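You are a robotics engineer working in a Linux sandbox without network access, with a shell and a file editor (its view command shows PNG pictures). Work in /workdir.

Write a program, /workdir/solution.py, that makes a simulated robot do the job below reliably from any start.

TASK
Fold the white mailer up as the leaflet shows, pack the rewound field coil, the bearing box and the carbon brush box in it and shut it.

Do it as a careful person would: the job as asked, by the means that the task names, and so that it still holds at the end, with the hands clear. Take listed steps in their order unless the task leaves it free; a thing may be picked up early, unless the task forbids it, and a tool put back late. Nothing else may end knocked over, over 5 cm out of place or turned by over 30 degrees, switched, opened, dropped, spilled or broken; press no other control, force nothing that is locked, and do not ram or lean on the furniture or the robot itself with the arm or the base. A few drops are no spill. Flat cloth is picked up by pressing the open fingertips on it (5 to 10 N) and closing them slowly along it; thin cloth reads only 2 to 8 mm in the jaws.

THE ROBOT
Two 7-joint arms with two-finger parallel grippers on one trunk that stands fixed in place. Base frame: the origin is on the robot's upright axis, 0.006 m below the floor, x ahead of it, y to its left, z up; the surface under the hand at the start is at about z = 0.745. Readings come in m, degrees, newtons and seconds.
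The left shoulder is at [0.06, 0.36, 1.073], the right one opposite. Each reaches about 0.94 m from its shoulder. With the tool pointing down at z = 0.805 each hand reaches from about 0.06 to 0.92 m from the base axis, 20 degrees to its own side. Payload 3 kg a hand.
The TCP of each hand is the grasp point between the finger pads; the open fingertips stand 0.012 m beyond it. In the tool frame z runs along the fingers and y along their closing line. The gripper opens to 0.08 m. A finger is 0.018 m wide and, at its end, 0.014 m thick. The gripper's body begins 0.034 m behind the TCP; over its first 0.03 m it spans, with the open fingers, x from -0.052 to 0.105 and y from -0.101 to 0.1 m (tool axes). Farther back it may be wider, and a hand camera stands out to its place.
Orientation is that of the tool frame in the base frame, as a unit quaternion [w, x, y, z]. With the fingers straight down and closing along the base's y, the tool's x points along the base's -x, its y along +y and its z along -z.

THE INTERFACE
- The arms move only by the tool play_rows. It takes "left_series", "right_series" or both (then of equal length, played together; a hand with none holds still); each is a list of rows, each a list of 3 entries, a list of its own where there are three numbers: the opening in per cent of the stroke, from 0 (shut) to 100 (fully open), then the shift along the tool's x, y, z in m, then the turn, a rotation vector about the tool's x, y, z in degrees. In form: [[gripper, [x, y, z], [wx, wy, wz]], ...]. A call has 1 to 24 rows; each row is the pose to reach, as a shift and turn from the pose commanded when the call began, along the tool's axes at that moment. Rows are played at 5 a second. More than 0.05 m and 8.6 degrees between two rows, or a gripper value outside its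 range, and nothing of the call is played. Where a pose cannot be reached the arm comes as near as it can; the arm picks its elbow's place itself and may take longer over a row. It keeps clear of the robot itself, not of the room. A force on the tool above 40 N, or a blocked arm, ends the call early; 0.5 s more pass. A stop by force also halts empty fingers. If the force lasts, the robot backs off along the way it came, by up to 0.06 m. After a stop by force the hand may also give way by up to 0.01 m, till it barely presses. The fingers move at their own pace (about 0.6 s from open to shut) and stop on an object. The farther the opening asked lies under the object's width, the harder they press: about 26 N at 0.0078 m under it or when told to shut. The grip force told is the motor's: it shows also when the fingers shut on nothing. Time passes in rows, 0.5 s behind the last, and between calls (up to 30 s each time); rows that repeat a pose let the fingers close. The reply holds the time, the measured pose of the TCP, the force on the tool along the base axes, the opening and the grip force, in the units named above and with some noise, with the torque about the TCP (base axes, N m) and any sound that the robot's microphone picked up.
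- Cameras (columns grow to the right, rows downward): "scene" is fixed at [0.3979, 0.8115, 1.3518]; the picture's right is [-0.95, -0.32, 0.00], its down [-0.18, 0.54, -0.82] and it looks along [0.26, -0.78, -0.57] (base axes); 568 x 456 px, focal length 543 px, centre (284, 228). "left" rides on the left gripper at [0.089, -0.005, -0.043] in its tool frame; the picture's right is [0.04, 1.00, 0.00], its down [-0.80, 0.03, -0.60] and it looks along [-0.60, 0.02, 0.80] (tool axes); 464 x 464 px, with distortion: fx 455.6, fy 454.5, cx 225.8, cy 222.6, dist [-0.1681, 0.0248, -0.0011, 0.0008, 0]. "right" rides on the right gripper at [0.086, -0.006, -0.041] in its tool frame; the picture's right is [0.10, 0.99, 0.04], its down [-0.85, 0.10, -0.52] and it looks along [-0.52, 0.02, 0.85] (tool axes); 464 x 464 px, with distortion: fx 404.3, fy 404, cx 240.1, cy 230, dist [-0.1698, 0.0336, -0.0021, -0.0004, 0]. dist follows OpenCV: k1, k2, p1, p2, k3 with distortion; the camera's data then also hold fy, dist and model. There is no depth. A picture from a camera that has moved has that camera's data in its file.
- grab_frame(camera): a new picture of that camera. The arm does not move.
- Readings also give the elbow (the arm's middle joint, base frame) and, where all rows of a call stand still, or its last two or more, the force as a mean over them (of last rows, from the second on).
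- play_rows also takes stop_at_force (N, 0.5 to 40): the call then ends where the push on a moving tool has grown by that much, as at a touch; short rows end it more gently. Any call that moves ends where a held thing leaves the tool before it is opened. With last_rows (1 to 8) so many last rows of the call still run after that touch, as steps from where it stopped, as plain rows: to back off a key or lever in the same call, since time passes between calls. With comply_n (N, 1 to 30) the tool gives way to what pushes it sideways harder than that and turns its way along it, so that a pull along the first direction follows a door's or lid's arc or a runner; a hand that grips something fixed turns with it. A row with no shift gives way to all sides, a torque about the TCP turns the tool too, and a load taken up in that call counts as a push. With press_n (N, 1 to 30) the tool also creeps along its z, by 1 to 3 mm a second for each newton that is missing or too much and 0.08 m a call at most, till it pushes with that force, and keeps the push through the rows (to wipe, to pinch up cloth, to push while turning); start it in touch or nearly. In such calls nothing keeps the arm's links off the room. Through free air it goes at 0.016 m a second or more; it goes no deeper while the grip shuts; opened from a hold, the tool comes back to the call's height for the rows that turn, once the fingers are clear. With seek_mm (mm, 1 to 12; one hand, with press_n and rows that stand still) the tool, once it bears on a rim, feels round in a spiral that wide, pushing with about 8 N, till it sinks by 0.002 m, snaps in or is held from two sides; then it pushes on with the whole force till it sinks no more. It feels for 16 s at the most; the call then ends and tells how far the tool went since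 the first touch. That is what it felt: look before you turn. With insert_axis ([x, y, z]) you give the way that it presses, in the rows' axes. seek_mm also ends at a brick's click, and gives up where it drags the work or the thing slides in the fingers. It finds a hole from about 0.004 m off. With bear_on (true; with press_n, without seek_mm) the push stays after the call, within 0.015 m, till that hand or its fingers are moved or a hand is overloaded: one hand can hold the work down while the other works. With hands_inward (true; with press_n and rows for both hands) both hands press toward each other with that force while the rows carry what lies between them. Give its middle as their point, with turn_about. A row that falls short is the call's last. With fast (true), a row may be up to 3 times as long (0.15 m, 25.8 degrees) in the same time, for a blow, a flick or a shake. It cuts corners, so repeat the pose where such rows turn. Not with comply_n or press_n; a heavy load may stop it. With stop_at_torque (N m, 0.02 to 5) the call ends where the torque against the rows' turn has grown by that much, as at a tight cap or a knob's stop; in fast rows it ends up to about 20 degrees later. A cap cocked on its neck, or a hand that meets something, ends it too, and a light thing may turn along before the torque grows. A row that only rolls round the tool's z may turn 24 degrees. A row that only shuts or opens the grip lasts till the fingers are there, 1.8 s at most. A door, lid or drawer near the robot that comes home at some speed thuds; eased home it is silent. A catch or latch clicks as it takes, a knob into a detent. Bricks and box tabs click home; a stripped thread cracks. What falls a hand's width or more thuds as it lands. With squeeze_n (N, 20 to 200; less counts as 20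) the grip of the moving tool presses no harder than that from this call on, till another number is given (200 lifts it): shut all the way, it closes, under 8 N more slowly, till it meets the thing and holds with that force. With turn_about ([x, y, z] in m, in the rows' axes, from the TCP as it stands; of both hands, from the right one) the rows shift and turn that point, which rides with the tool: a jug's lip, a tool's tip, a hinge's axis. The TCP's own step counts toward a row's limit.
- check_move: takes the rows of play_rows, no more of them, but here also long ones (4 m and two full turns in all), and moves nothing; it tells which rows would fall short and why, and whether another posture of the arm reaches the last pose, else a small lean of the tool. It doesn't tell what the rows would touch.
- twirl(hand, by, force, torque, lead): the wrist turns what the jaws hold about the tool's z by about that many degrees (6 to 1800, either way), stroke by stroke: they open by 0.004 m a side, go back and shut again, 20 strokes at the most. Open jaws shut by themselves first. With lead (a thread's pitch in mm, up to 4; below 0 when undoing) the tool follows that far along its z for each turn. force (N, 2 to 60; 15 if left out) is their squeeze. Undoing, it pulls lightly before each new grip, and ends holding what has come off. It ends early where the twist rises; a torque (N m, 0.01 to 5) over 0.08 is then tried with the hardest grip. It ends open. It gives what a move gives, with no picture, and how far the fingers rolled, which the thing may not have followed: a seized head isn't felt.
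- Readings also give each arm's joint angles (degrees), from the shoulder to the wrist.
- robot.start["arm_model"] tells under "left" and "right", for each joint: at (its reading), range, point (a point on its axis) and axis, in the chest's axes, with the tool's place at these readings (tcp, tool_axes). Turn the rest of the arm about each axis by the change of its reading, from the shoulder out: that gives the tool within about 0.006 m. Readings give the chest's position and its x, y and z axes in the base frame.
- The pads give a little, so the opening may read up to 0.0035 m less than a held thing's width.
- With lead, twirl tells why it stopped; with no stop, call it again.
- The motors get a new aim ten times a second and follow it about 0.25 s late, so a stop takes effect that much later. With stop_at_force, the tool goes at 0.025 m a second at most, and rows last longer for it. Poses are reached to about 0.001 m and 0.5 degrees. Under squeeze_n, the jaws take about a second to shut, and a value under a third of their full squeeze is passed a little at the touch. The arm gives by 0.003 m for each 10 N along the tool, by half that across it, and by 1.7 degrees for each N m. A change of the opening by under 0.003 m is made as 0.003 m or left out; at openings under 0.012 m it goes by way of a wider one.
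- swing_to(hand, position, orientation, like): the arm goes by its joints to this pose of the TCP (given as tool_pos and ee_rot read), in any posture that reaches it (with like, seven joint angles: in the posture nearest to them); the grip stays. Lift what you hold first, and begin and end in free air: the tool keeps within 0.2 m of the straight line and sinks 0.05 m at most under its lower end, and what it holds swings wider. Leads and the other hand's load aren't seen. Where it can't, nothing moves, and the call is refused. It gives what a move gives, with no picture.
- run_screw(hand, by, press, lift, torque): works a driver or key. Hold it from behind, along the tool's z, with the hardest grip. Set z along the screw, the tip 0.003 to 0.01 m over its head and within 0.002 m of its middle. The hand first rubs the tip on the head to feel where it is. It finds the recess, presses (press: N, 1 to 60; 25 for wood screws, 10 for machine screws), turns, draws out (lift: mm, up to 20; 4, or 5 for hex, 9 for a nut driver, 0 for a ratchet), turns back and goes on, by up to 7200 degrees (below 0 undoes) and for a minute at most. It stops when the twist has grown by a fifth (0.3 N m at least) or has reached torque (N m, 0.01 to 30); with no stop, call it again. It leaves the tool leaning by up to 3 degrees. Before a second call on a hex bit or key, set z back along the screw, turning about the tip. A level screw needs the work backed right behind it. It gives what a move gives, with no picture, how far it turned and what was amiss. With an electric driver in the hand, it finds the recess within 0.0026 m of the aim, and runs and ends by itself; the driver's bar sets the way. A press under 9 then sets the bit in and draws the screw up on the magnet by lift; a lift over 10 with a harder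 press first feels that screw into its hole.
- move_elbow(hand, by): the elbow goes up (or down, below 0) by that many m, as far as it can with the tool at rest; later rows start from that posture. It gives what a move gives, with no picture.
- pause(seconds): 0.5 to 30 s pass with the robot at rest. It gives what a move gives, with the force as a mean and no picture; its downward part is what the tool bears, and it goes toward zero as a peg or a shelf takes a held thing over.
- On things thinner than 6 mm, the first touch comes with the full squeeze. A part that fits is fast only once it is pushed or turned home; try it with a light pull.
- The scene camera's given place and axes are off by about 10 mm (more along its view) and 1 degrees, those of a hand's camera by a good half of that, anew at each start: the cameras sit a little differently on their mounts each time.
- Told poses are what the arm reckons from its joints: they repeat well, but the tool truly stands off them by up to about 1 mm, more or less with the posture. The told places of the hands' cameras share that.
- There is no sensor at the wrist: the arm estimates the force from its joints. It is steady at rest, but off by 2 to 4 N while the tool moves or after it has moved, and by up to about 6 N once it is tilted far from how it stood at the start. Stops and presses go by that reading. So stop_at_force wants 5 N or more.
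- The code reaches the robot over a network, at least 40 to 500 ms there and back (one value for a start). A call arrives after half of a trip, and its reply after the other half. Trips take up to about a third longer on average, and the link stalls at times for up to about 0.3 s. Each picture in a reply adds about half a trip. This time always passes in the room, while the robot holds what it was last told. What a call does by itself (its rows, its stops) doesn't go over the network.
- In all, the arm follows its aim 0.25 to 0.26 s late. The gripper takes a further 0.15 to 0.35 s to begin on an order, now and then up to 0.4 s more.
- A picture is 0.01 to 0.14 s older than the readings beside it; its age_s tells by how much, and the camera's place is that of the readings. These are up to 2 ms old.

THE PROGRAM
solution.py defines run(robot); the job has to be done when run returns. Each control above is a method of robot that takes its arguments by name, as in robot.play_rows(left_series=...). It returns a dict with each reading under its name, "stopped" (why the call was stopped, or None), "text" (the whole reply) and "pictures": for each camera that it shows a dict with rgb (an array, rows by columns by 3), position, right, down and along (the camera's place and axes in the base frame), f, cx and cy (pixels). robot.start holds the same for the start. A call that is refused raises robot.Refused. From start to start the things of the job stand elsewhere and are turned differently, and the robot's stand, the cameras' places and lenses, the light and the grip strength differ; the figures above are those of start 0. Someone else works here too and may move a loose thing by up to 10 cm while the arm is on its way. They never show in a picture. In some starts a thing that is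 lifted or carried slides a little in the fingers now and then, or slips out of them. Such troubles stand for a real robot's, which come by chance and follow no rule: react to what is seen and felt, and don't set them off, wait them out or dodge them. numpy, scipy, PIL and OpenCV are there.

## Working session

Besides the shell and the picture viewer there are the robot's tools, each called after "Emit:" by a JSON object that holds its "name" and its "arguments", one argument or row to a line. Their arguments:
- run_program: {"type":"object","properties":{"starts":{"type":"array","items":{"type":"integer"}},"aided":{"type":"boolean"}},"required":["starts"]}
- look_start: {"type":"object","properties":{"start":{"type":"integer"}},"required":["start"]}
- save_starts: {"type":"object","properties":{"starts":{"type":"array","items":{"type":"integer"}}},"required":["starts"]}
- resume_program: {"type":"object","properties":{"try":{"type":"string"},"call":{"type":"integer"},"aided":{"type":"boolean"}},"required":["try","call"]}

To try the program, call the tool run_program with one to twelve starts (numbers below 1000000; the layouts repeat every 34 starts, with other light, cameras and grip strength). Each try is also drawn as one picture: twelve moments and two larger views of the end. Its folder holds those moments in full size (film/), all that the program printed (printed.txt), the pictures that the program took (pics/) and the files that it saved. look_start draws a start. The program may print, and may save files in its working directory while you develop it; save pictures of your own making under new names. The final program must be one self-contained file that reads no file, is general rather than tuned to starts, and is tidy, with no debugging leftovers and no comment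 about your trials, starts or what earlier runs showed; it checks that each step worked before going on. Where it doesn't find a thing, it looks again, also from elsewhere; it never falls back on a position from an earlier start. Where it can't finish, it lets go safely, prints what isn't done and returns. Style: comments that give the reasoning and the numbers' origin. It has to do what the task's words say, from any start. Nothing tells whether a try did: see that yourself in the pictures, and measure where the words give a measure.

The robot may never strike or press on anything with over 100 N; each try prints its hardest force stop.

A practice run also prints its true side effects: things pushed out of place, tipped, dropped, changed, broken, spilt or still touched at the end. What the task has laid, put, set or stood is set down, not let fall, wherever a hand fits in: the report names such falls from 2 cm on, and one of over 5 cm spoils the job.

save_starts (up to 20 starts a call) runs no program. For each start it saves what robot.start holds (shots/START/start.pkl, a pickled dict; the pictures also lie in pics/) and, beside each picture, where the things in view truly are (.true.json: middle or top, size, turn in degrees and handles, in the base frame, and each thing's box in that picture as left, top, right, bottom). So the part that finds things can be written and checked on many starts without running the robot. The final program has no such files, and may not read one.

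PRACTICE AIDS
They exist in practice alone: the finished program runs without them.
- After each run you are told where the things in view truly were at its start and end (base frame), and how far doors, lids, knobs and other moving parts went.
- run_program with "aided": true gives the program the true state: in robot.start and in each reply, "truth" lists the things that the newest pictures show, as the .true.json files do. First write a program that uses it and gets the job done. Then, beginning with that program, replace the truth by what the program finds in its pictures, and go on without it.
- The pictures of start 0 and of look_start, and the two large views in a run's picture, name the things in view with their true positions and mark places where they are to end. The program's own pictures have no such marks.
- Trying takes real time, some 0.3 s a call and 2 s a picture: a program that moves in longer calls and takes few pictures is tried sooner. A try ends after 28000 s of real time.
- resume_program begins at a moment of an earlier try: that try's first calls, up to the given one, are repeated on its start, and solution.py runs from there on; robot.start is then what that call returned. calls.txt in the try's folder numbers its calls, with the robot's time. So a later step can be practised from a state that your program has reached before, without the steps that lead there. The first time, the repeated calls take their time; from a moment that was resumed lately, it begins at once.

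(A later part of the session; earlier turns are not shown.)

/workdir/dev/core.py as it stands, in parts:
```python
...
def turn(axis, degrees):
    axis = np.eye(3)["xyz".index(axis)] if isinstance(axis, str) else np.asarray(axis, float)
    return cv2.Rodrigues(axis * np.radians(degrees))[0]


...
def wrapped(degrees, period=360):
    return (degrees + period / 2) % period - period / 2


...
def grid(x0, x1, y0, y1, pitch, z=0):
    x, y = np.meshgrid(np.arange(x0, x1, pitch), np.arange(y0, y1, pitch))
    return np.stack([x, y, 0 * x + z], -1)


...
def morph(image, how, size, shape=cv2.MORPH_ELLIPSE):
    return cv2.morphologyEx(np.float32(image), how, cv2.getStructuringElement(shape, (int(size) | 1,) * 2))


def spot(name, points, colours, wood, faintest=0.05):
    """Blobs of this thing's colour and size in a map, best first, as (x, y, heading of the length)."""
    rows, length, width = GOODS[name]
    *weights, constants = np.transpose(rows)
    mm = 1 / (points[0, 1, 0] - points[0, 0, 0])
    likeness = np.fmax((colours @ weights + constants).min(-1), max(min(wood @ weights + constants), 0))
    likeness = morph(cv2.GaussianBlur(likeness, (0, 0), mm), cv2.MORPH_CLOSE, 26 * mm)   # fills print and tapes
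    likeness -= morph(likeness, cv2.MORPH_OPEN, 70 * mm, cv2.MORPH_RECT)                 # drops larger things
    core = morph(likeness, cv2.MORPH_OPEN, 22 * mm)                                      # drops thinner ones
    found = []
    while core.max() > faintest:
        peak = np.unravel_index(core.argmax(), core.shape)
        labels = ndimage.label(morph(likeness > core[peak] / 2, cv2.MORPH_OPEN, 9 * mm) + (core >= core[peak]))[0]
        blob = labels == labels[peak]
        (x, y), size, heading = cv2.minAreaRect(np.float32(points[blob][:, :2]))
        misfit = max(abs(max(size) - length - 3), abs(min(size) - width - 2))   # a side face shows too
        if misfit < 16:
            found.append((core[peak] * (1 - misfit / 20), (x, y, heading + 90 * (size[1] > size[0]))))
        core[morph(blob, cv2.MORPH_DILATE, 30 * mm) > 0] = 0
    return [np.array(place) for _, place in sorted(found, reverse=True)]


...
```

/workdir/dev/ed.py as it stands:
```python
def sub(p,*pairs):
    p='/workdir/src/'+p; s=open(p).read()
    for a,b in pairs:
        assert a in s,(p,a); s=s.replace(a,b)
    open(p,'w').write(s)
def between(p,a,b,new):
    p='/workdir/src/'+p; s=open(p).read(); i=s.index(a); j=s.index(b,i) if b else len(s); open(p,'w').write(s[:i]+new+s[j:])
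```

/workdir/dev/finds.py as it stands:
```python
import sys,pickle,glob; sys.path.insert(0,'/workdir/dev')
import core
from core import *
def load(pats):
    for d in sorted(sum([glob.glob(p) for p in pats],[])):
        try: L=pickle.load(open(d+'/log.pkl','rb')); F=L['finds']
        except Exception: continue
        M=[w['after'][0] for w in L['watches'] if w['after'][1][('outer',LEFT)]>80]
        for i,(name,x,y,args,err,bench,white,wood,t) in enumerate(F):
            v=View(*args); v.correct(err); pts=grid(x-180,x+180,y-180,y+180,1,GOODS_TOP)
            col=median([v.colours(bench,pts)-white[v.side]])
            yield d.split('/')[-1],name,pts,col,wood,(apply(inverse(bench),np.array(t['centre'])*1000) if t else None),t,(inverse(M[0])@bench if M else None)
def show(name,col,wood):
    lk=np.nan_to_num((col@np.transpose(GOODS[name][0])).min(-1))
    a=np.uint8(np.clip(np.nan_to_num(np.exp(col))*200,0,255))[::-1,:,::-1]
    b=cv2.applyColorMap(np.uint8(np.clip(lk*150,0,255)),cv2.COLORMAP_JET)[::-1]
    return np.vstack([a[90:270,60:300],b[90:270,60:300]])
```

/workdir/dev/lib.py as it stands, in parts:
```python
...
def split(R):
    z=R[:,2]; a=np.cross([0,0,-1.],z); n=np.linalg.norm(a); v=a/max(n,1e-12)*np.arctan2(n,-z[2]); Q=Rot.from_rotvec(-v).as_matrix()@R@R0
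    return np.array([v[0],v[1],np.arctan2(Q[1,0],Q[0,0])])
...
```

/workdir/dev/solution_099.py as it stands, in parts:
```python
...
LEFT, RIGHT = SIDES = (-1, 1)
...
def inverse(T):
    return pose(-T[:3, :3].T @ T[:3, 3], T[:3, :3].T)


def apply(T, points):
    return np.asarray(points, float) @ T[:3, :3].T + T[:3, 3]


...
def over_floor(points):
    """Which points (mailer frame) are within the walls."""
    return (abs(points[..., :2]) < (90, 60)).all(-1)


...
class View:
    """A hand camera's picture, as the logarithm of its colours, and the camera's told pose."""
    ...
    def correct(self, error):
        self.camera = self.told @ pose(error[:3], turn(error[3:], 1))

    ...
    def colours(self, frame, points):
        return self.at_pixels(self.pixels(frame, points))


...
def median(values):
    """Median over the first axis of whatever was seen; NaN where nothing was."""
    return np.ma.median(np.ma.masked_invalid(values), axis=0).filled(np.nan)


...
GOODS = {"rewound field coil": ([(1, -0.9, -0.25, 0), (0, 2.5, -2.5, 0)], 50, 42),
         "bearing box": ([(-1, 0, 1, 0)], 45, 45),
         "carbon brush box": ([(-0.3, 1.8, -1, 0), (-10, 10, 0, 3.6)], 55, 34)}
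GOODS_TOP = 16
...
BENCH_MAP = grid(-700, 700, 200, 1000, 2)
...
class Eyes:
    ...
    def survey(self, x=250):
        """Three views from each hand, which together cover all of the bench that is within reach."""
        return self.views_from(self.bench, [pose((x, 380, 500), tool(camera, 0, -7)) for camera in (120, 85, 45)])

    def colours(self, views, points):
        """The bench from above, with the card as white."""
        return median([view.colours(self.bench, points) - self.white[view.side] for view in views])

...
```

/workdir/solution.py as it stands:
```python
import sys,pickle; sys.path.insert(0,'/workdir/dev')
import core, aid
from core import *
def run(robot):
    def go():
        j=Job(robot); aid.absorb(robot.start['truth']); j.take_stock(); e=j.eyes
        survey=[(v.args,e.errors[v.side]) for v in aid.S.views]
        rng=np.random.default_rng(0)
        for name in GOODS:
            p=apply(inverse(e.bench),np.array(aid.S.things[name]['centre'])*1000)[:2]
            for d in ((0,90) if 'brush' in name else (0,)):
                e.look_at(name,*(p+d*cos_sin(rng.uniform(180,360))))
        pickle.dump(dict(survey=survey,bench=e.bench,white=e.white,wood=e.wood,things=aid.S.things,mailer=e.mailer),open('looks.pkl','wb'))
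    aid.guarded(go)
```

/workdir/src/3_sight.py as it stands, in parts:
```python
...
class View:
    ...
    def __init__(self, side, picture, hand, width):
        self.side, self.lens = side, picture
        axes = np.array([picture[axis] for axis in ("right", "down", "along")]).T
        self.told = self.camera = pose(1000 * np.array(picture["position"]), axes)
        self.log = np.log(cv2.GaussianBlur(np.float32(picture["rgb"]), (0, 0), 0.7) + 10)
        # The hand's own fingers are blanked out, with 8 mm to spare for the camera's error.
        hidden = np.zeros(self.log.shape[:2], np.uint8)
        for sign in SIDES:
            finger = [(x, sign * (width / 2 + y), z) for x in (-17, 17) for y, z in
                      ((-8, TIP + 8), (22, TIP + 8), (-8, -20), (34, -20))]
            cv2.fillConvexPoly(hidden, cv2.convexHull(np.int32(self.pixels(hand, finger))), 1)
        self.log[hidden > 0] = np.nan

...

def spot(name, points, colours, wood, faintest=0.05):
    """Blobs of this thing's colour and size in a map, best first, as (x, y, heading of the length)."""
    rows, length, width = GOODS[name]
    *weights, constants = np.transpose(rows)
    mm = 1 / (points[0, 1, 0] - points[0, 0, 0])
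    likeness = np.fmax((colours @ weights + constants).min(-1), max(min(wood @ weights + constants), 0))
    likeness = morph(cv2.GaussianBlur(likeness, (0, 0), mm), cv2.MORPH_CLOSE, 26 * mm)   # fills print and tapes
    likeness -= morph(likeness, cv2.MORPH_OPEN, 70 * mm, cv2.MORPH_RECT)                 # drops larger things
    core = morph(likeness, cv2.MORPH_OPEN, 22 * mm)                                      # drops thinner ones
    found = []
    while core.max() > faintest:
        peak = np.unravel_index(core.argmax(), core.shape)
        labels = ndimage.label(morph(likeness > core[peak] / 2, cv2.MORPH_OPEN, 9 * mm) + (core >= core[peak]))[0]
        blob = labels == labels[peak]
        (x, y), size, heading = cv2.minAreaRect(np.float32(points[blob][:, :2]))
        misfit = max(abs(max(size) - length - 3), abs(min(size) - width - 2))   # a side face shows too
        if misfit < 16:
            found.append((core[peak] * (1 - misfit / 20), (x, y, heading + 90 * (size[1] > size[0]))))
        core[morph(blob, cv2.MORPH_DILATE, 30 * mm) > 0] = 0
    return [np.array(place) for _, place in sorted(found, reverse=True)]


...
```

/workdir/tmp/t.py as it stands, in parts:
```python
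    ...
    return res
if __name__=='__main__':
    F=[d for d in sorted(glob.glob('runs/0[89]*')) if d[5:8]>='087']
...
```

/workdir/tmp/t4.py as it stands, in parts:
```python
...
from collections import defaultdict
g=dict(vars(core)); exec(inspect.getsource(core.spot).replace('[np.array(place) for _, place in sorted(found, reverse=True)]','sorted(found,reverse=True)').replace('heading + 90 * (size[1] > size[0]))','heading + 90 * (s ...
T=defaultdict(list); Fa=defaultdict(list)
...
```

```bash
cd /workdir; cp dev/solution_099.py solution.py; for d in runs/105_*; do echo -n "${d:14} "; grep "== .* look" $d/out.txt | sed 's/== [0-9]* look //; s/ [-0-9,]* err//' | tr '\n' ';'; echo; done
cat > dev/mkcache.py <<'E'
"""caches maps for offline detector tests: tmp/close.pkl (close looks), tmp/survey.pkl (first surveys)"""
import sys,os,json; sys.path.insert(0,'/workdir/dev')
from finds import *
F=[d for d in sorted(glob.glob('runs/[01]*_start*')) if d[5:8]>='087']
cache=[]
for d,name,pts,col,wood,p,t,B in load(F):
    if p is None: continue
    raw=col.copy(); inbox=False
    if B is not None:
        sh=over_floor(apply(B,pts))&np.isfinite(col[...,1]); inbox=bool(over_floor(apply(B,p)))
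        if sh.any(): col[sh]-=np.median(col[sh,1])
    cache.append(dict(d=d[:3]+'/'+d[9:],name=name,c=pts[180,180],col=np.float16(col),raw=np.float16(raw),wood=wood,p=p,yaw=t['yaw']+90,size=t['size'],inbox=inbox))
pickle.dump(cache,open('tmp/close.pkl','wb')); print(len(cache))
cache=[]
for d in F:
    if os.path.exists(d+'/looks.pkl'):
        L=pickle.load(open(d+'/looks.pkl','rb')); V=[]
        for a,e in L['survey']: V.append(View(*a)); V[-1].correct(e)
        bench,white,wood,T=L['bench'],L['white'],L['wood'],L['things']
    else:
        try:
            L=pickle.load(open(d+'/log.pkl','rb')); bench,white,wood=L['finds'][0][5:8]
            assert 'calibrate' in open(d+'/out.txt').read(1500)
        except Exception: continue
        T={}
        for f in L['finds']: T.setdefault(f[0],f[8])
        cam={}
        for a,e in L['watches'][0]['views']: cam[a[0]]=(inverse(View(*a).told)@a[2],e)
        V=[]
        for p in [p for p in sorted(glob.glob(d+'/pics/*.png')) if '/000_' not in p][:6]:
            j=json.load(open(p[:-3]+'json')); j['rgb']=cv2.imread(p)[...,::-1]; s=LEFT if 'left' in p else RIGHT
            v=View(s,j,np.eye(4),80); v=View(s,j,v.told@cam[s][0],80); v.correct(cam[s][1]); V.append(v)
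    col=median([v.colours(bench,BENCH_MAP+(0,0,GOODS_TOP))-white[v.side] for v in V])
    cache.append(dict(d=d[5:8]+'/'+d[14:],col=np.float16(col),wood=wood,p={n:apply(inverse(bench),np.array(T[n]['centre'])*1000) for n in GOODS}))
pickle.dump(cache,open('tmp/survey.pkl','wb')); print(len(cache))
E
python3 dev/mkcache.py && python3 - <<'E'
import sys; sys.path.insert(0,'/workdir/dev')
from finds import *
C=pickle.load(open('tmp/close.pkl','rb')); S=pickle.load(open('tmp/survey.pkl','rb'))
im=lambda c:np.uint8(np.clip(np.nan_to_num(np.exp(np.float32(c)))*200,0,255))[::-1,:,::-1]
rows=[[],[],[]]
for s in S[-8:]:
    for k,n in ((0,'carbon brush box'),(2,'rewound field coil')):
        c=next(c for c in C if c['d']==s['d'] and c['name']==n); rows[k].append(cv2.resize(im(c['col'][135:225,135:225]),(180,180)))
    j,i=np.int32((s['p']['carbon brush box']-BENCH_MAP[0,0])[:2]/2); rows[1].append(cv2.resize(im(s['col'][i-22:i+23,j-22:j+23]),(180,180)))
cv2.imwrite('tmp/a.png',np.vstack([np.hstack(r) for r in rows]))
E
```

```text
113 field -1,0,1d;box 3,-5,0d;brush 0,1,0d;brush -1,1,0d;
142 field 3,-2,-1d;box -1,-3,0d;brush -1,-3,0d;brush -2,-4,0d;
145 field 0,-3,0d;box 0,-2,1d;brush -1,0,-0d;brush 0,0,-1d;
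149 field -2,-6,0d;box -1,-2,-0d;brush -2,-3,1d;brush -4,-4,1d;
157 field -3,-3,1d;box 1,-4,1d;brush -2,-2,-0d;brush -3,-3,-0d;
204 field -2,-2,1d;box 0,-4,-0d;brush -2,-2,0d;brush None;
208 field 1,-1,0d;box -1,1,-1d;brush 0,1,0d;brush -1,2,0d;
90 field -3,1,2d;box -2,0,0d;brush None;brush None;
483
51
```

View /workdir/tmp/a.png

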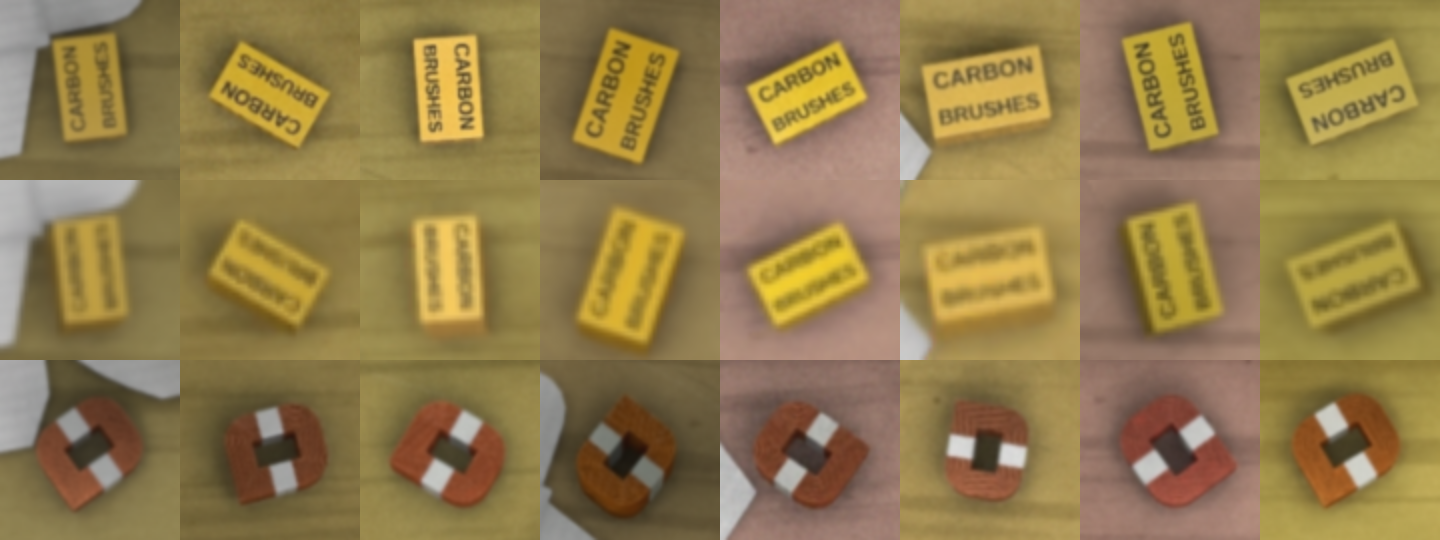

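```bash
cd /workdir && cat > tmp/t6.py <<'E'
import sys,time; sys.path.insert(0,'/workdir/dev')
from finds import *
N='carbon brush box'
C=pickle.load(open('tmp/close.pkl','rb')); S=pickle.load(open('tmp/survey.pkl','rb'))
def spot_print(points,colours,eps=0.05,W=15,Lg=26,sig=1.5,bar=23,off=8):
    pitch=points[0,1,0]-points[0,0,0]
    red,green,blue=np.moveaxis(np.float32(np.nan_to_num(colours)),-1,0)
    light=cv2.GaussianBlur(red,(0,0),sig/pitch)
    yellow=(cv2.GaussianBlur(green-blue,(0,0),6/pitch)>0.45)&(cv2.GaussianBlur(red-green,(0,0),6/pitch)<0.42)
    H=np.arange(0,180,4); M=[]
    for h in H:
        along,across,_=np.moveaxis(abs(grid(-32,33,-32,33,pitch)@turn('z',h)),-1,0)
        face=(along<Lg)&(across<W); face=face/face.sum()
        pat=-np.exp(-((across-off)/3.5)**2)*(along<bar); pat-=(pat*face).sum(); pat/=np.sqrt((pat**2*face).sum())
        var=cv2.filter2D(light**2,-1,face)-cv2.filter2D(light,-1,face)**2
        M.append(cv2.filter2D(light,-1,pat*face)/np.sqrt(abs(var)+eps**2))
    M=np.array(M); best=M.max(0)*yellow
    pk=np.argwhere((best==ndimage.maximum_filter(best,int(50/pitch)))&(best>0.2))
    return sorted([(float(best[i,j]),*points[i,j,:2],H[M[:,i,j].argmax()]) for i,j in pk],reverse=True)
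def report(tag,T,Fa,miss):
    print(tag,len(T),'miss',miss); print(np.round(np.percentile([t[:3] for t in T],[0,3,50,97,100],axis=0),2).T,sorted((round(t[0],2),t[3]) for t in T)[:4]); print(sorted(Fa,reverse=True)[:7])
if __name__=='__main__':
  for kw in eval(sys.argv[1]):
    print(kw); T=[];Fa=[];miss=[]; t0=time.time()
    for c in C:
        if c['name']!=N or (c['d']=='097/72' and len([t for t in T if t[3]=='097/72'])>6): continue
        pts=grid(c['c'][0]-180,c['c'][0]+182,c['c'][1]-180,c['c'][1]+182,1,16)[:c['raw'].shape[0],:c['raw'].shape[1]]; got=False
        for s,x,y,h in spot_print(pts,c['raw'],**kw):
            e=np.hypot(x-c['p'][0],y-c['p'][1])
            if e<10: T.append((s,e,wrapped(h-c['yaw'],180),c['d'])); got=True
            else: Fa.append((round(s,2),c['d'],int(x),int(y),int(e)))
        if not got and np.linalg.norm(c['c'][:2]-c['p'][:2])<140: miss.append(c['d'])
    report('close',T,Fa,miss); T=[];Fa=[];miss=[]; t1=time.time()
    for c in S:
        got=False
        for s,x,y,h in spot_print(BENCH_MAP,c['col'],**kw):
            e=np.hypot(x-c['p'][N][0],y-c['p'][N][1])
            if e<14: T.append((s,e,0,c['d'])); got=True
            else: Fa.append((round(s,2),c['d'],int(x),int(y)))
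        if not got: miss.append(c['d'])
    report('survey',T,Fa,miss); print(round(t1-t0),round(time.time()-t1))
E
python3 tmp/t6.py "[{},dict(eps=0.03)]"
```

```text
{}
close 160 miss []
[[ 0.39  0.56  0.73  0.81  0.85]
 [ 0.    0.    1.41  3.51  4.12]
 [-2.   -2.    0.    2.    3.  ]] [(0.39, '097/72'), (0.47, '088/43'), (0.52, '098/77'), (0.55, '094/45')]
[(0.56, '097/73', 438, 294, 236), (0.56, '097/73', 371, 294, 199), (0.5, '087/51', -195, 633, 160), (0.49, '105/90', -787, 536, 274), (0.49, '097/73', 292, 294, 180), (0.49, '096/54', 351, 416, 183), (0.47, '097/73', 413, 440, 37)]
survey 51 miss []
[[0.57 0.59 0.71 0.78 0.78]
 [0.   0.   1.41 4.12 4.47]
 [0.   0.   0.   0.   0.  ]] [(0.57, '096/57'), (0.58, '098/77'), (0.6, '094/45'), (0.61, '088/35')]
[(0.53, '098/79', -590, 644), (0.52, '096/53', -562, 646), (0.52, '088/35', -674, 544), (0.51, '096/57', -656, 456), (0.51, '096/57', -658, 484), (0.51, '096/53', -564, 620), (0.5, '105/204', -700, 658)]
174 77
{'eps': 0.03}
close 160 miss []
[[ 0.41  0.6   0.77  0.85  0.88]
 [ 0.    0.    1.41  3.51  4.12]
 [-2.   -2.    0.    2.    3.  ]] [(0.41, '097/72'), (0.49, '088/43'), (0.56, '098/77'), (0.58, '094/49')]
[(0.71, '097/73', 371, 294, 199), (0.7, '097/73', 438, 294, 236), (0.65, '097/73', 292, 294, 180), (0.56, '105/90', -787, 536, 274), (0.56, '087/20', 271, 408, 193), (0.55, '105/145', -28, 647, 162), (0.55, '097/75', 400, 717, 178)]
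survey 51 miss []
[[0.61 0.65 0.75 0.83 0.83]
 [0.   0.   1.41 4.12 4.47]
 [0.   0.   0.   0.   0.  ]] [(0.61, '096/57'), (0.63, '098/77'), (0.66, '088/35'), (0.66, '094/45')]
[(0.61, '098/79', -590, 644), (0.61, '098/79', -590, 614), (0.61, '097/73', -258, 792), (0.6, '105/90', -440, 854), (0.58, '096/53', -564, 620), (0.57, '105/142', -368, 842), (0.57, '098/72', -576, 500)]
182 76
```

```bash
cd /workdir; cat > tmp/t7.py <<'E'
import sys,time; sys.path.insert(0,'/workdir/dev'); sys.path.insert(0,'/workdir/tmp')
from finds import *
import t6
def spot_print(points,colours,mode='both',segs=(-14,0,14),mar=14,ch=0):
    step=round(2/(points[0,1,0]-points[0,0,0]))
    red,green,blue=np.moveaxis(np.float32(colours),-1,0)
    pitch=2/step
    light=(red,green)[ch]
    yellow=(cv2.GaussianBlur(green-blue,(0,0),6/pitch)>0.45)&(cv2.GaussianBlur(red-green,(0,0),6/pitch)<0.42)
    rough=np.sqrt(abs(cv2.cornerMinEigenVal(light,int(7/pitch)|1)))*10
    H=np.arange(0,180,6); M=[]
    def at(im,h,a,b):
        x,y,_=turn('z',h)@(a,b,0)/pitch
        return cv2.warpAffine(im,np.float32([[1,0,-x],[0,1,-y]]),im.shape[::-1],borderValue=np.nan)
    for h in H:
        sm=np.mean([at(light,h,a,0) for a in (-6,-4,-2,0,2,4,6)],0); P=[]
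        for a in segs:
            mid=at(sm,h,a,0)
            for s in SIDES:
                bar=at(sm,h,a,8*s); P.append(mid-bar)
                if mode=='both': P.append(2*(at(sm,h,a,mar*s)-bar))
                if mode=='rough': P.append(at(rough,h,a,8*s))
        M.append(np.min(P,0))
    M=np.nan_to_num(M); best=M.max(0)*yellow
    pk=np.argwhere((best==ndimage.maximum_filter(best,int(50/pitch)))&(best>0.02))
    return sorted([(float(best[i,j]),*points[i,j,:2],H[M[:,i,j].argmax()]) for i,j in pk],reverse=True)
t6.spot_print=spot_print
exec(open('tmp/t6.py').read().split("if __name__=='__main__':")[1].replace('\n  ','\n'),vars(t6))
E
python3 tmp/t7.py "[dict(mode='mid')]" > tmp/o1 & python3 tmp/t7.py "[dict(mode='rough')]" > tmp/o2; wait; cat tmp/o1 tmp/o2
```

```text
{'mode': 'mid'}
close 79 miss ['087/20', '087/20', '087/21', '087/22', '087/51', '087/51', '087/51', '087/51', '088/34', '088/34', '088/34', '088/35', '088/36', '088/37', '088/38', '088/38', '088/39', '088/39', '088/39', '088/43', '088/43', '094/44', '094/46', '094/47', '094/47', '094/47', '094/48', '094/48', '094/49', '095/44', '095/44', '096/40', '096/40', '096/50', '096/50', '096/52', '096/52', '096/52', '096/53', '096/53', '096/54', '096/54', '096/55', '096/56', '096/56', '096/57', '097/68', '097/68', '097/68', '097/69', '097/69', '097/70', '097/70', '097/71', '097/71', '097/71', '097/72', '097/72', '097/73', '097/75', '097/76', '097/76', '097/76', '098/72', '098/72', '098/74', '098/74', '098/77', '098/79', '098/81', '098/81', '098/81', '098/81', '098/82', '098/82', '105/142', '105/142', '105/149', '105/204', '105/204', '105/208', '105/208']
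[[ 0.25  0.26  0.33  0.4   0.46]
 [ 0.39  0.63  1.94  4.    5.83]
 [-4.   -3.    2.    5.    6.  ]] [(0.25, '094/45'), (0.26, '096/40'), (0.26, '096/55'), (0.27, '087/20')]
[(0.49, '088/37', 271, 557, 15), (0.44, '097/73', 399, 481, 15), (0.44, '096/52', -20, 507, 16), (0.43, '097/76', 430, 491, 13), (0.43, '097/76', 354, 535, 14), (0.41, '105/142', 294, 531, 17), (0.41, '105/142', 292, 533, 17)]
survey 49 miss ['088/34', '088/37']
[[0.23 0.24 0.27 0.34 0.36]
 [0.   1.   2.24 4.26 5.  ]
 [0.   0.   0.   0.   0.  ]] [(0.23, '094/45'), (0.24, '096/40'), (0.24, '098/77'), (0.25, '094/48')]
[(0.39, '097/73', -588, 544), (0.35, '096/53', -560, 684), (0.35, '096/50', -658, 544), (0.34, '098/72', -576, 554), (0.34, '096/50', -622, 554), (0.31, '097/72', -576, 552), (0.31, '096/50', -588, 704)]
58 38
{'mode': 'rough'}
close 76 miss ['087/20', '087/20', '087/21', '087/21', '087/22', '087/42', '087/42', '087/42', '087/42', '087/51', '087/51', '087/51', '087/51', '088/34', '088/34', '088/34', '088/35', '088/37', '088/37', '088/38', '088/39', '088/39', '088/39', '088/39', '088/39', '088/39', '088/41', '088/43', '088/43', '088/43', '094/44', '094/45', '094/46', '094/46', '094/46', '094/47', '094/47', '094/47', '094/48', '094/49', '095/44', '096/40', '096/40', '096/50', '096/50', '096/50', '096/52', '096/52', '096/54', '096/54', '096/54', '096/56', '096/56', '096/56', '096/57', '097/68', '097/68', '097/69', '097/69', '097/69', '097/70', '097/71', '097/72', '097/75', '097/75', '098/72', '098/74', '098/74', '098/74', '098/77', '098/78', '098/80', '098/80', '098/80', '098/81', '105/145', '105/149', '105/149', '105/204', '105/204', '105/208', '105/208', '105/90', '105/90']
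[[ 0.25  0.25  0.34  0.41  0.41]
 [ 0.    0.84  2.09  4.41  5.1 ]
 [-4.   -3.    2.    6.    6.  ]] [(0.25, '094/45'), (0.25, '096/55'), (0.25, '098/81'), (0.26, '096/40')]
[(0.22, '096/53', -23, 504, 13), (0.21, '088/43', 402, 514, 16), (0.14, '098/72', 49, 428, 56), (0.13, '097/72', 53, 447, 65), (0.13, '097/72', 52, 448, 64), (0.12, '105/142', 368, 391, 169), (0.12, '105/142', 323, 388, 160)]
survey 30 miss ['087/20', '087/21', '087/51', '088/37', '088/39', '094/44', '094/46', '094/48', '094/49', '096/40', '096/53', '096/55', '097/68', '097/69', '097/70', '097/71', '098/74', '098/81', '098/82', '105/142', '105/149']
[[ 0.11  0.2   0.27  0.33  0.33]
 [ 0.    0.    2.91  7.49 12.73]
 [ 0.    0.    0.    0.    0.  ]] [(0.11, '088/35'), (0.22, '088/34'), (0.22, '094/45'), (0.22, '105/113')]
[(0.21, '098/72', -576, 566), (0.21, '098/72', -576, 552), (0.18, '096/53', -560, 670), (0.17, '097/73', -586, 534), (0.17, '097/72', -576, 566), (0.17, '097/72', -576, 552), (0.17, '096/53', -592, 504)]
78 47
```

```bash
cd /workdir && cat > tmp/t8.py <<'E'
import sys,time,inspect; sys.path.insert(0,'/workdir/dev'); sys.path.insert(0,'/workdir/tmp')
from finds import *
import t6
g=dict(vars(core)); exec(inspect.getsource(core.spot).replace('[np.array(place) for _, place in sorted(found, reverse=True)]','[(float(pk),*pl) for s,pl,pk in sorted(found,reverse=True)]').replace('heading + 90 * (size[1] > size[0]))','heading + 90 * (size[1] > size[0])),core[peak]'),g)
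def spot_print(points,colours,block=7,k=0,size=(50,28),cap=9):
    pitch=points[0,1,0]-points[0,0,0]
    colours=np.float32(colours); red,green,blue=np.moveaxis(np.nan_to_num(colours),-1,0)
    rough=np.sqrt(abs(cv2.cornerMinEigenVal(red,int(block/pitch)|1)))*10
    r,gr,b=(morph(c,cv2.MORPH_CLOSE,5/pitch) for c in (red,green,blue))
    like=np.min([np.minimum(rough,cap)+k*(gr-b),3*(gr-b-0.4),10*(0.45-r+gr)],0); like[np.isnan(colours[...,0])]=np.nan
    g['GOODS']={t6.N:([(1,0,0,0)],*size)}
    return g['spot'](t6.N,points,np.stack([like]*3,-1),np.zeros(3))
t6.spot_print=spot_print
exec(open('tmp/t6.py').read().split("if __name__=='__main__':")[1].replace('\n  ','\n'),vars(t6))
E
sed -i "s/'miss',miss)/'miss',len(miss),miss[:8])/" tmp/t6.py
python3 tmp/t8.py "[{},dict(cap=0.4)]" > tmp/o1 & python3 tmp/t8.py "[dict(block=5),dict(block=11)]" > tmp/o2; wait; cat tmp/o1 tmp/o2
```

```text
{}
close 159 miss 1 ['105/204']
[[ 0.33  0.5   1.01  1.47  1.6 ]
 [ 0.    0.2   1.66  5.14  8.42]
 [-8.   -3.    0.    1.39  1.91]] [(0.33, '098/79'), (0.38, '098/81'), (0.44, '087/20'), (0.46, '087/20')]
[(0.31, '098/82', 324, 779, 152), (0.29, '088/34', 507, 645, 214), (0.23, '105/145', -119, 707, 264), (0.22, '087/20', 63, 599, 141), (0.19, '105/90', -775, 448, 260), (0.19, '098/79', 321, 623, 158), (0.18, '087/51', -176, 547, 218)]
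survey 43 miss 8 ['087/51', '088/34', '088/41', '096/50', '098/79', '105/113', '105/145', '105/204']
[[0.34 0.35 0.59 0.86 0.92]
 [0.   0.4  2.15 5.66 6.  ]
 [0.   0.   0.   0.   0.  ]] [(0.34, '094/45'), (0.34, '098/77'), (0.38, '088/43'), (0.4, '096/55')]
[(0.43, '088/34', -692, 688), (0.4, '097/70', -654, 606), (0.36, '096/50', -692, 751), (0.33, '097/75', -670, 655), (0.32, '105/204', -692, 698), (0.31, '097/73', -587, 539), (0.31, '096/50', -584, 739)]
6 4
{'cap': 0.4}
close 123 miss 37 ['087/20', '087/22', '087/22', '087/51', '087/51', '087/51', '088/34', '088/34']
[[ 0.23  0.29  0.4   0.4   0.4 ]
 [ 0.    0.41  1.51  6.09  8.28]
 [-8.   -2.07  0.    1.48  4.89]] [(0.23, '087/20'), (0.26, '105/142'), (0.26, '105/142'), (0.28, '097/76')]
[(0.31, '098/82', 324, 779, 152), (0.27, '088/34', 506, 646, 213), (0.23, '105/145', -119, 706, 264), (0.22, '087/20', 63, 599, 141), (0.19, '105/90', -775, 448, 260), (0.19, '098/79', 320, 623, 158), (0.18, '087/51', -176, 547, 218)]
survey 31 miss 20 ['087/22', '087/51', '088/34', '088/37', '088/38', '088/41', '094/48', '096/50']
[[0.26 0.29 0.4  0.4  0.4 ]
 [0.   0.77 2.24 5.15 5.83]
 [0.   0.   0.   0.   0.  ]] [(0.26, '087/20'), (0.29, '098/77'), (0.3, '096/54'), (0.31, '096/53')]
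[(0.36, '096/50', -692, 751), (0.35, '105/149', -689, 571), (0.35, '097/70', -654, 604), (0.31, '097/73', -586, 539), (0.31, '096/50', -584, 739), (0.3, '098/74', -686, 575), (0.3, '094/49', -545, 656)]
6 4
{'block': 5}
close 160 miss 0 []
[[ 0.28  0.44  0.93  1.38  1.52]
 [ 0.    0.34  1.74  5.56  8.37]
 [-4.   -3.    0.    1.43  2.53]] [(0.28, '098/79'), (0.33, '098/81'), (0.39, '087/20'), (0.39, '087/20')]
[(0.28, '088/34', 506, 644, 214), (0.26, '098/82', 325, 779, 152), (0.2, '087/20', 55, 594, 149), (0.18, '105/90', -776, 447, 260), (0.17, '105/145', -119, 705, 263), (0.17, '097/73', 453, 376, 195), (0.17, '087/51', -177, 546, 218)]
survey 43 miss 8 ['087/51', '088/34', '088/41', '096/50', '098/79', '105/113', '105/145', '105/204']
[[0.34 0.35 0.59 0.86 0.92]
 [0.   0.4  2.15 5.66 6.  ]
 [0.   0.   0.   0.   0.  ]] [(0.34, '094/45'), (0.34, '098/77'), (0.38, '088/43'), (0.4, '096/55')]
[(0.43, '088/34', -692, 688), (0.4, '097/70', -654, 606), (0.36, '096/50', -692, 751), (0.33, '097/75', -670, 655), (0.32, '105/204', -692, 698), (0.31, '097/73', -587, 539), (0.31, '096/50', -584, 739)]
7 4
{'block': 11}
close 158 miss 2 ['098/79', '105/204']
[[ 0.53  0.63  1.05  1.55  1.64]
 [ 0.    0.43  1.58  4.88  6.28]
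 [-3.24 -2.29  0.    1.21  6.46]] [(0.53, '087/20'), (0.55, '098/81'), (0.57, '087/20'), (0.57, '087/20')]
[(0.37, '098/82', 325, 779, 152), (0.24, '105/145', -119, 705, 263), (0.23, '088/34', 511, 652, 211), (0.2, '098/79', 323, 624, 156), (0.19, '097/73', 148, 309, 213), (0.18, '097/73', 452, 375, 195), (0.18, '088/34', 87, 540, 183)]
survey 32 miss 19 ['087/22', '087/51', '088/34', '088/38', '088/41', '094/48', '096/50', '096/54']
[[0.35 0.41 0.56 0.74 0.85]
 [0.45 0.63 2.14 4.93 5.55]
 [0.   0.   0.   0.   0.  ]] [(0.35, '098/77'), (0.41, '094/49'), (0.42, '094/45'), (0.43, '088/43')]
[(0.44, '097/70', -654, 606), (0.4, '096/50', -692, 750), (0.39, '098/74', -686, 575), (0.35, '094/49', -545, 656), (0.34, '096/50', -584, 738), (0.31, '094/49', -663, 671), (0.28, '096/53', -660, 802)]
6 5
```

```bash
cd /workdir && cat > tmp/t9.py <<'E'
import sys,time,inspect; sys.path.insert(0,'/workdir/dev'); sys.path.insert(0,'/workdir/tmp')
from finds import *
import t6
def spot_print(points,colours,full=0.5,op=16,eps=0.05,sig=1.5):
    mm=1/(points[0,1,0]-points[0,0,0])
    def blurred(image,sigma): return cv2.GaussianBlur(image,(0,0),sigma*mm)
    red,green,blue=np.moveaxis(np.float32(np.nan_to_num(colours)),-1,0)
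    yellow=(blurred(green-blue,6)>0.45)&(blurred(red-green,6)<0.42)
    rough=blurred(np.sqrt(abs(cv2.cornerMinEigenVal(red,int(7*mm)|1))),6)*10
    light=blurred(red,sig)
    H=np.arange(0,180,4); M=[]
    for h in H:
        along,across,_=np.moveaxis(abs(grid(-32,33,-32,33,1/mm)@turn('z',h)),-1,0)
        face=(along<26)&(across<15); face=face/face.sum()
        pat=-np.exp(-((across-8)/3.5)**2)*(along<23); pat-=(pat*face).sum(); pat/=np.sqrt((pat**2*face).sum())
        var=cv2.filter2D(light**2,-1,face)-cv2.filter2D(light,-1,face)**2
        M.append(cv2.filter2D(light,-1,pat*face)/np.sqrt(abs(var)+eps**2))
    M=np.array(M); best=M.max(0)*yellow*np.minimum(rough/full,1)
    pk=np.argwhere((best==ndimage.maximum_filter(best,int(50*mm)))&(best>0.1))
    return sorted([(float(best[i,j]),*points[i,j,:2],H[M[:,i,j].argmax()]) for i,j in pk],reverse=True)
t6.spot_print=spot_print
exec(open('tmp/t6.py').read().split("if __name__=='__main__':")[1].replace('\n  ','\n'),vars(t6))
E
export OMP_NUM_THREADS=1; python3 tmp/t9.py "[dict(full=0.3)]" > tmp/o1 & python3 tmp/t9.py "[dict(full=0.3,sig=2.2,eps=0.03)]" > tmp/o2; wait; cat tmp/o1 tmp/o2
```

```text
{'full': 0.3}
close 160 miss 0 []
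[[ 0.39  0.56  0.73  0.81  0.85]
 [ 0.    0.    1.41  3.51  4.12]
 [-2.   -2.    0.    2.    3.  ]] [(0.39, '097/72'), (0.47, '088/43'), (0.52, '098/77'), (0.55, '094/45')]
[(0.41, '087/51', -474, 495, 224), (0.38, '087/51', -479, 499, 224), (0.38, '087/51', -485, 500, 175), (0.37, '087/20', 56, 514, 63), (0.35, '087/51', -171, 748, 189), (0.34, '097/68', 336, 718, 179), (0.34, '087/20', 291, 698, 138)]
survey 50 miss 1 ['094/45']
[[0.4  0.45 0.63 0.78 0.78]
 [0.   0.   1.41 4.59 9.06]
 [0.   0.   0.   0.   0.  ]] [(0.4, '088/34'), (0.44, '088/35'), (0.45, '088/43'), (0.47, '087/51')]
[(0.49, '094/45', 380, 564), (0.49, '088/34', -700, 684), (0.43, '094/45', -588, 648), (0.4, '097/73', -700, 538), (0.4, '096/57', -660, 344), (0.39, '098/78', -600, 734), (0.38, '105/204', -700, 668)]
170 72
{'full': 0.3, 'sig': 2.2, 'eps': 0.03}
close 159 miss 1 ['088/43']
[[ 0.33  0.41  0.7   0.8   0.83]
 [ 0.    0.08  1.41  3.81  4.15]
 [-2.   -2.    0.    2.    3.  ]] [(0.33, '097/72'), (0.35, '094/49'), (0.38, '087/21'), (0.39, '098/77')]
[(0.41, '087/51', -474, 495, 224), (0.38, '087/51', -479, 499, 224), (0.38, '087/51', -485, 500, 175), (0.37, '087/20', 55, 514, 62), (0.35, '097/75', 388, 533, 28), (0.35, '087/51', -171, 748, 189), (0.34, '097/76', 22, 533, 30)]
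survey 50 miss 1 ['094/45']
[[0.39 0.4  0.61 0.77 0.77]
 [0.   0.   1.41 4.59 9.06]
 [0.   0.   0.   0.   0.  ]] [(0.39, '088/35'), (0.39, '088/43'), (0.4, '088/34'), (0.42, '098/77')]
[(0.5, '088/34', -700, 684), (0.46, '094/45', 380, 562), (0.42, '094/45', -588, 648), (0.4, '096/57', -660, 344), (0.39, '105/113', -700, 640), (0.38, '105/204', -700, 668), (0.38, '105/149', -698, 560)]
172 71
```

```bash
cd /workdir && cat > tmp/t9.py <<'E'
import sys,time,inspect; sys.path.insert(0,'/workdir/dev'); sys.path.insert(0,'/workdir/tmp')
from finds import *
import t6
def spot_print(points,colours,full=0.25,eps=0.05,sig=1.5,W=13,Lg=24,off=8,blk=7):
    mm=1/(points[0,1,0]-points[0,0,0])
    def blurred(image,sigma): return cv2.GaussianBlur(image,(0,0),sigma*mm)
    red,green,blue=np.moveaxis(np.float32(colours),-1,0)
    yellow=(blurred(green-blue,6)>0.45)&(blurred(red-green,6)<0.42)
    red=np.nan_to_num(red)
    rough=blurred(np.sqrt(abs(cv2.cornerMinEigenVal(red,int(blk*mm)|1))),6)*10
    light=blurred(red,sig)
    H=np.arange(0,180,4); M=[]
    for h in H:
        along,across,_=np.moveaxis(np.float32(abs(grid(-28,29,-28,29,1/mm)@turn('z',h))),-1,0)
        face=np.float32((along<Lg)&(across<W)); face/=face.sum()
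        pat=np.cos(across*np.pi/off); pat-=(pat*face).sum(); pat/=np.sqrt((pat**2*face).sum())
        var=cv2.filter2D(light**2,-1,face)-cv2.filter2D(light,-1,face)**2
        M.append(cv2.filter2D(light,-1,pat*face)/np.sqrt(abs(var)+eps**2))
    M=np.array(M); best=M.max(0)*yellow*np.minimum(rough/full,1)
    pk=np.argwhere((best==ndimage.maximum_filter(best,int(50*mm)))&(best>0.1))
    return sorted([(float(best[i,j]),*points[i,j,:2],H[M[:,i,j].argmax()]) for i,j in pk],reverse=True)
t6.spot_print=spot_print
exec(open('tmp/t6.py').read().split("if __name__=='__main__':")[1].replace('\n  ','\n'),vars(t6))
E
export OMP_NUM_THREADS=1; python3 tmp/t9.py "[dict()]" > tmp/o1 & python3 tmp/t9.py "[dict(Lg=26,W=14,off=7.7)]" > tmp/o2; wait; cat tmp/o1 tmp/o2
```

```text
{}
close 158 miss 2 ['105/204', '105/204']
[[ 0.71  0.77  0.81  0.84  0.86]
 [ 0.    0.15  1.41  3.61  5.  ]
 [-2.   -2.    0.    2.    3.  ]] [(0.71, '098/81'), (0.73, '096/53'), (0.73, '096/55'), (0.75, '096/55')]
[(0.81, '105/204', 158, 691, 17), (0.79, '105/204', 157, 691, 18), (0.49, '097/76', 22, 531, 29), (0.45, '105/142', 270, 385, 165), (0.45, '105/142', 204, 381, 192), (0.44, '098/82', 46, 524, 54), (0.44, '098/72', 47, 428, 54)]
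survey 51 miss 0 []
[[0.56 0.66 0.8  0.83 0.83]
 [0.   0.5  2.24 6.08 7.  ]
 [0.   0.   0.   0.   0.  ]] [(0.56, '088/34'), (0.66, '094/45'), (0.67, '087/51'), (0.67, '097/68')]
[(0.69, '097/73', -700, 540), (0.67, '098/78', -600, 730), (0.66, '094/45', -588, 648), (0.65, '105/204', -700, 666), (0.65, '105/113', -700, 670), (0.64, '096/53', -562, 658), (0.64, '087/51', -582, 668)]
154 72
{'Lg': 26, 'W': 14, 'off': 7.7}
close 158 miss 2 ['105/204', '105/204']
[[ 0.63  0.67  0.74  0.78  0.8 ]
 [ 0.    0.    1.41  3.82  5.  ]
 [-2.   -2.    0.    2.    3.  ]] [(0.63, '098/81'), (0.65, '088/43'), (0.65, '096/53'), (0.66, '098/77')]
[(0.75, '105/204', 158, 691, 17), (0.73, '105/204', 157, 691, 18), (0.39, '087/22', -407, 426, 124), (0.38, '087/51', -204, 612, 159), (0.37, '105/90', -408, 428, 123), (0.36, '096/53', -84, 408, 118), (0.34, '105/142', 270, 385, 165)]
survey 51 miss 0 []
[[0.46 0.56 0.72 0.76 0.77]
 [0.   1.   2.24 5.05 6.08]
 [0.   0.   0.   0.   0.  ]] [(0.46, '088/34'), (0.54, '087/51'), (0.57, '097/68'), (0.58, '094/45')]
[(0.52, '098/72', -686, 396), (0.52, '094/45', -588, 648), (0.51, '097/73', -700, 540), (0.5, '105/113', -700, 670), (0.5, '097/73', -586, 492), (0.49, '105/204', -700, 666), (0.49, '088/34', -700, 696)]
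153 70
```

```bash
cd /workdir && python3 - <<'E'
import sys; sys.path.insert(0,'dev')
from ed import *
sub('3_sight.py',
('''def spot(name, points, colours, wood, faintest=0.05):
    """Blobs of this thing's colour and size in a map, best first, as (x, y, heading of the length)."""
''','''def blurred(image, sigma):
    return cv2.GaussianBlur(image, (0, 0), sigma)


def by_print(points, colours, mm):
    """The bench may be as yellow as the brush box, but it lacks the two dark lines of print."""
    red, green, blue = np.moveaxis(np.float32(colours), -1, 0)
    yellow = (blurred(green - blue, 6 * mm) > 0.45) & (blurred(red - green, 6 * mm) < 0.42)
    red = np.nan_to_num(red)
    # Letters have edges in all directions, unlike the streaks of grain, shadows and cables.
    lettered = blurred(np.sqrt(abs(cv2.cornerMinEigenVal(red, int(7 * mm) | 1))), 7 * mm)
    light = blurred(red, 1.5 * mm)
    headings, fits = np.arange(0, 180, 5), []
    for heading in headings:   # correlate the top face, less its rim, with stripes 15.4 apart, as the lines are
        along, across, _ = np.moveaxis(abs(grid(-30, 31, -30, 31, 1 / mm) @ turn("z", heading)), -1, 0)
        face, stripes = (along < 26) & (across < 14), np.cos(2 * np.pi * across / 15.4)
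        stripes = (stripes - stripes[face].mean()) / stripes[face].std()
        mean, square, product = (cv2.filter2D(image, -1, weight * face / face.sum())
                                 for image, weight in ((light, 1), (light ** 2, 1), (light, stripes)))
        fits.append(product / np.sqrt(square - mean ** 2 + 0.05 ** 2))   # 0.05 is mere grain
    score = np.max(fits, axis=0)
    score *= lettered * (yellow & (score > 0.55) & (lettered > 0.016))
    peaks = np.argwhere((score > 0) & (score == ndimage.maximum_filter(score, int(50 * mm))))
    return [(score[i, j], (*points[i, j, :2], headings[np.argmax([fit[i, j] for fit in fits])])) for i, j in peaks]


def by_colour(name, points, colours, mm, wood, faintest):
    """Blobs of this thing's colour and size."""
'''),
('''    mm = 1 / (points[0, 1, 0] - points[0, 0, 0])
    likeness = np.fmax''','''    likeness = np.fmax'''),
('''    likeness = morph(cv2.GaussianBlur(likeness, (0, 0), mm), cv2.MORPH_CLOSE, 26 * mm)   # fills print and tapes
    likeness -= morph(likeness, cv2.MORPH_OPEN, 70 * mm, cv2.MORPH_RECT)                 # drops larger things
    core = morph(likeness, cv2.MORPH_OPEN, 22 * mm)                                      # drops thinner ones
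''','''    likeness = morph(blurred(likeness, mm), cv2.MORPH_CLOSE, 26 * mm)      # fills print and tapes
    likeness -= morph(likeness, cv2.MORPH_OPEN, 70 * mm, cv2.MORPH_RECT)   # drops larger things
    core = morph(likeness, cv2.MORPH_OPEN, 22 * mm)                        # drops thinner ones
'''),
('''    return [np.array(place) for _, place in sorted(found, reverse=True)]
''','''    return found


def spot(name, points, colours, wood, faintest=0.05):
    """Where in a map this thing may lie, likeliest first, as (x, y, heading of its length)."""
    mm = 1 / round(points[0, 1, 0] - points[0, 0, 0])
    finds = (by_print(points, colours, mm) if name == "carbon brush box" else [],
             by_colour(name, points, colours, mm, wood, faintest))
    return [np.array(place) for found in finds for _, place in sorted(found, reverse=True)]
'''),
('np.log(cv2.GaussianBlur(np.float32(picture["rgb"]), (0, 0), 0.7) + 10)','np.log(blurred(np.float32(picture["rgb"]), 0.7) + 10)'))
E
./build
cat > dev/spots.py <<'E'
"""offline test of spot() on tmp/close.pkl or tmp/survey.pkl (dev/mkcache.py)"""
import sys; sys.path.insert(0,'/workdir/dev')
from finds import *
from collections import Counter
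N='carbon brush box'; K=Counter(); _bp=core.by_print; last=[]
def bp(*a): last[:]=_bp(*a); return last
core.by_print=bp; TS=[]
def judge(d,name,R,p,near,tol):
    e=[np.linalg.norm(r[:2]-p[:2]) for r in R]
    v='ok' if e and e[0]<tol else 'later' if e and min(e[:3])<tol else 'false' if e else 'miss' if near else 'none'
    K[name.split()[1],v]+=1
    if v not in('ok','none'): print(d,name,v,np.round(R[:3]).tolist(),np.round(p))
    if name==N:
        t=[s for s,r in last if np.linalg.norm(r[:2]-p[:2])<tol]; TS.extend(t)
        if near and not t: print('   no print',d)
        f=[(round(float(s),3),int(r[0]),int(r[1])) for s,r in last if np.linalg.norm(r[:2]-p[:2])>=tol]
        if f: print('   false print',d,f,np.round(t,3))
for c in pickle.load(open(f'tmp/{sys.argv[1]}.pkl','rb')):
    if sys.argv[1]=='close':
        pts=grid(c['c'][0]-180,c['c'][0]+182,c['c'][1]-180,c['c'][1]+182,1,16)[:c['col'].shape[0],:c['col'].shape[1]]
        judge(c['d'],c['name'],spot(c['name'],pts,np.float32(c['col']),c['wood'],0.2),c['p'],np.linalg.norm(c['c'][:2]-c['p'][:2])<140,8)
    else:
        for n in GOODS: judge(c['d'],n,spot(n,BENCH_MAP,np.float32(c['col']),c['wood']),c['p'][n],True,20)
print(sorted(K.items()),np.round(np.percentile(TS,[0,3,50,100]),3))
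E
export OMP_NUM_THREADS=1; python3 dev/spots.py close > tmp/o1 & python3 dev/spots.py survey > tmp/o2; wait; tail -20 tmp/o1; tail -30 tmp/o2 | cut -c1-200
```

```text
[(('box', 'ok'), 143), (('brush', 'none'), 20), (('brush', 'ok'), 173), (('field', 'ok'), 147)] [0.034 0.038 0.069 0.128]
   false print 087/51 [(0.01, -588, 600)] [0.015]
088/34 carbon brush box later [[-700.0, 696.0, 90.0], [152.0, 708.0, 10.0], [156.0, 705.0, 9.0]] [158. 709.   8.]
   false print 088/34 [(0.015, -700, 696)] [0.013]
   false print 088/35 [(0.009, -678, 422), (0.01, -670, 514)] [0.017]
   false print 088/41 [(0.009, -670, 600)] [0.02]
   false print 096/53 [(0.011, -684, 536), (0.01, -562, 636), (0.012, -678, 658)] [0.022]
   false print 096/57 [(0.011, -654, 388), (0.012, -656, 428), (0.011, -656, 470)] [0.025]
   false print 097/72 [(0.011, -578, 464), (0.011, -576, 512)] [0.02]
   false print 097/73 [(0.009, -586, 448), (0.012, -586, 492), (0.019, -700, 536)] [0.026]
   false print 098/72 [(0.012, -686, 396), (0.009, -576, 474), (0.011, -576, 512), (0.01, -692, 518)] [0.025]
   false print 098/78 [(0.014, -600, 730)] [0.019]
   false print 098/79 [(0.01, -590, 650)] [0.028]
   false print 105/113 [(0.014, -700, 666)] [0.022]
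   false print 105/204 [(0.015, -700, 666)] [0.019]
[(('box', 'ok'), 51), (('brush', 'later'), 1), (('brush', 'ok'), 50), (('field', 'ok'), 51)] [0.013 0.015 0.021 0.031]
```

```bash
cd /workdir && python3 - <<'E'
import sys; sys.path.insert(0,'dev')
from ed import *
sub('3_sight.py',
('(lettered > 0.016))','(lettered > 0.032 * mm))   # a coarse map smooths the letters'))
E
./full; awk 'length>120' dev/core.py | wc -l
```

```text
0
```

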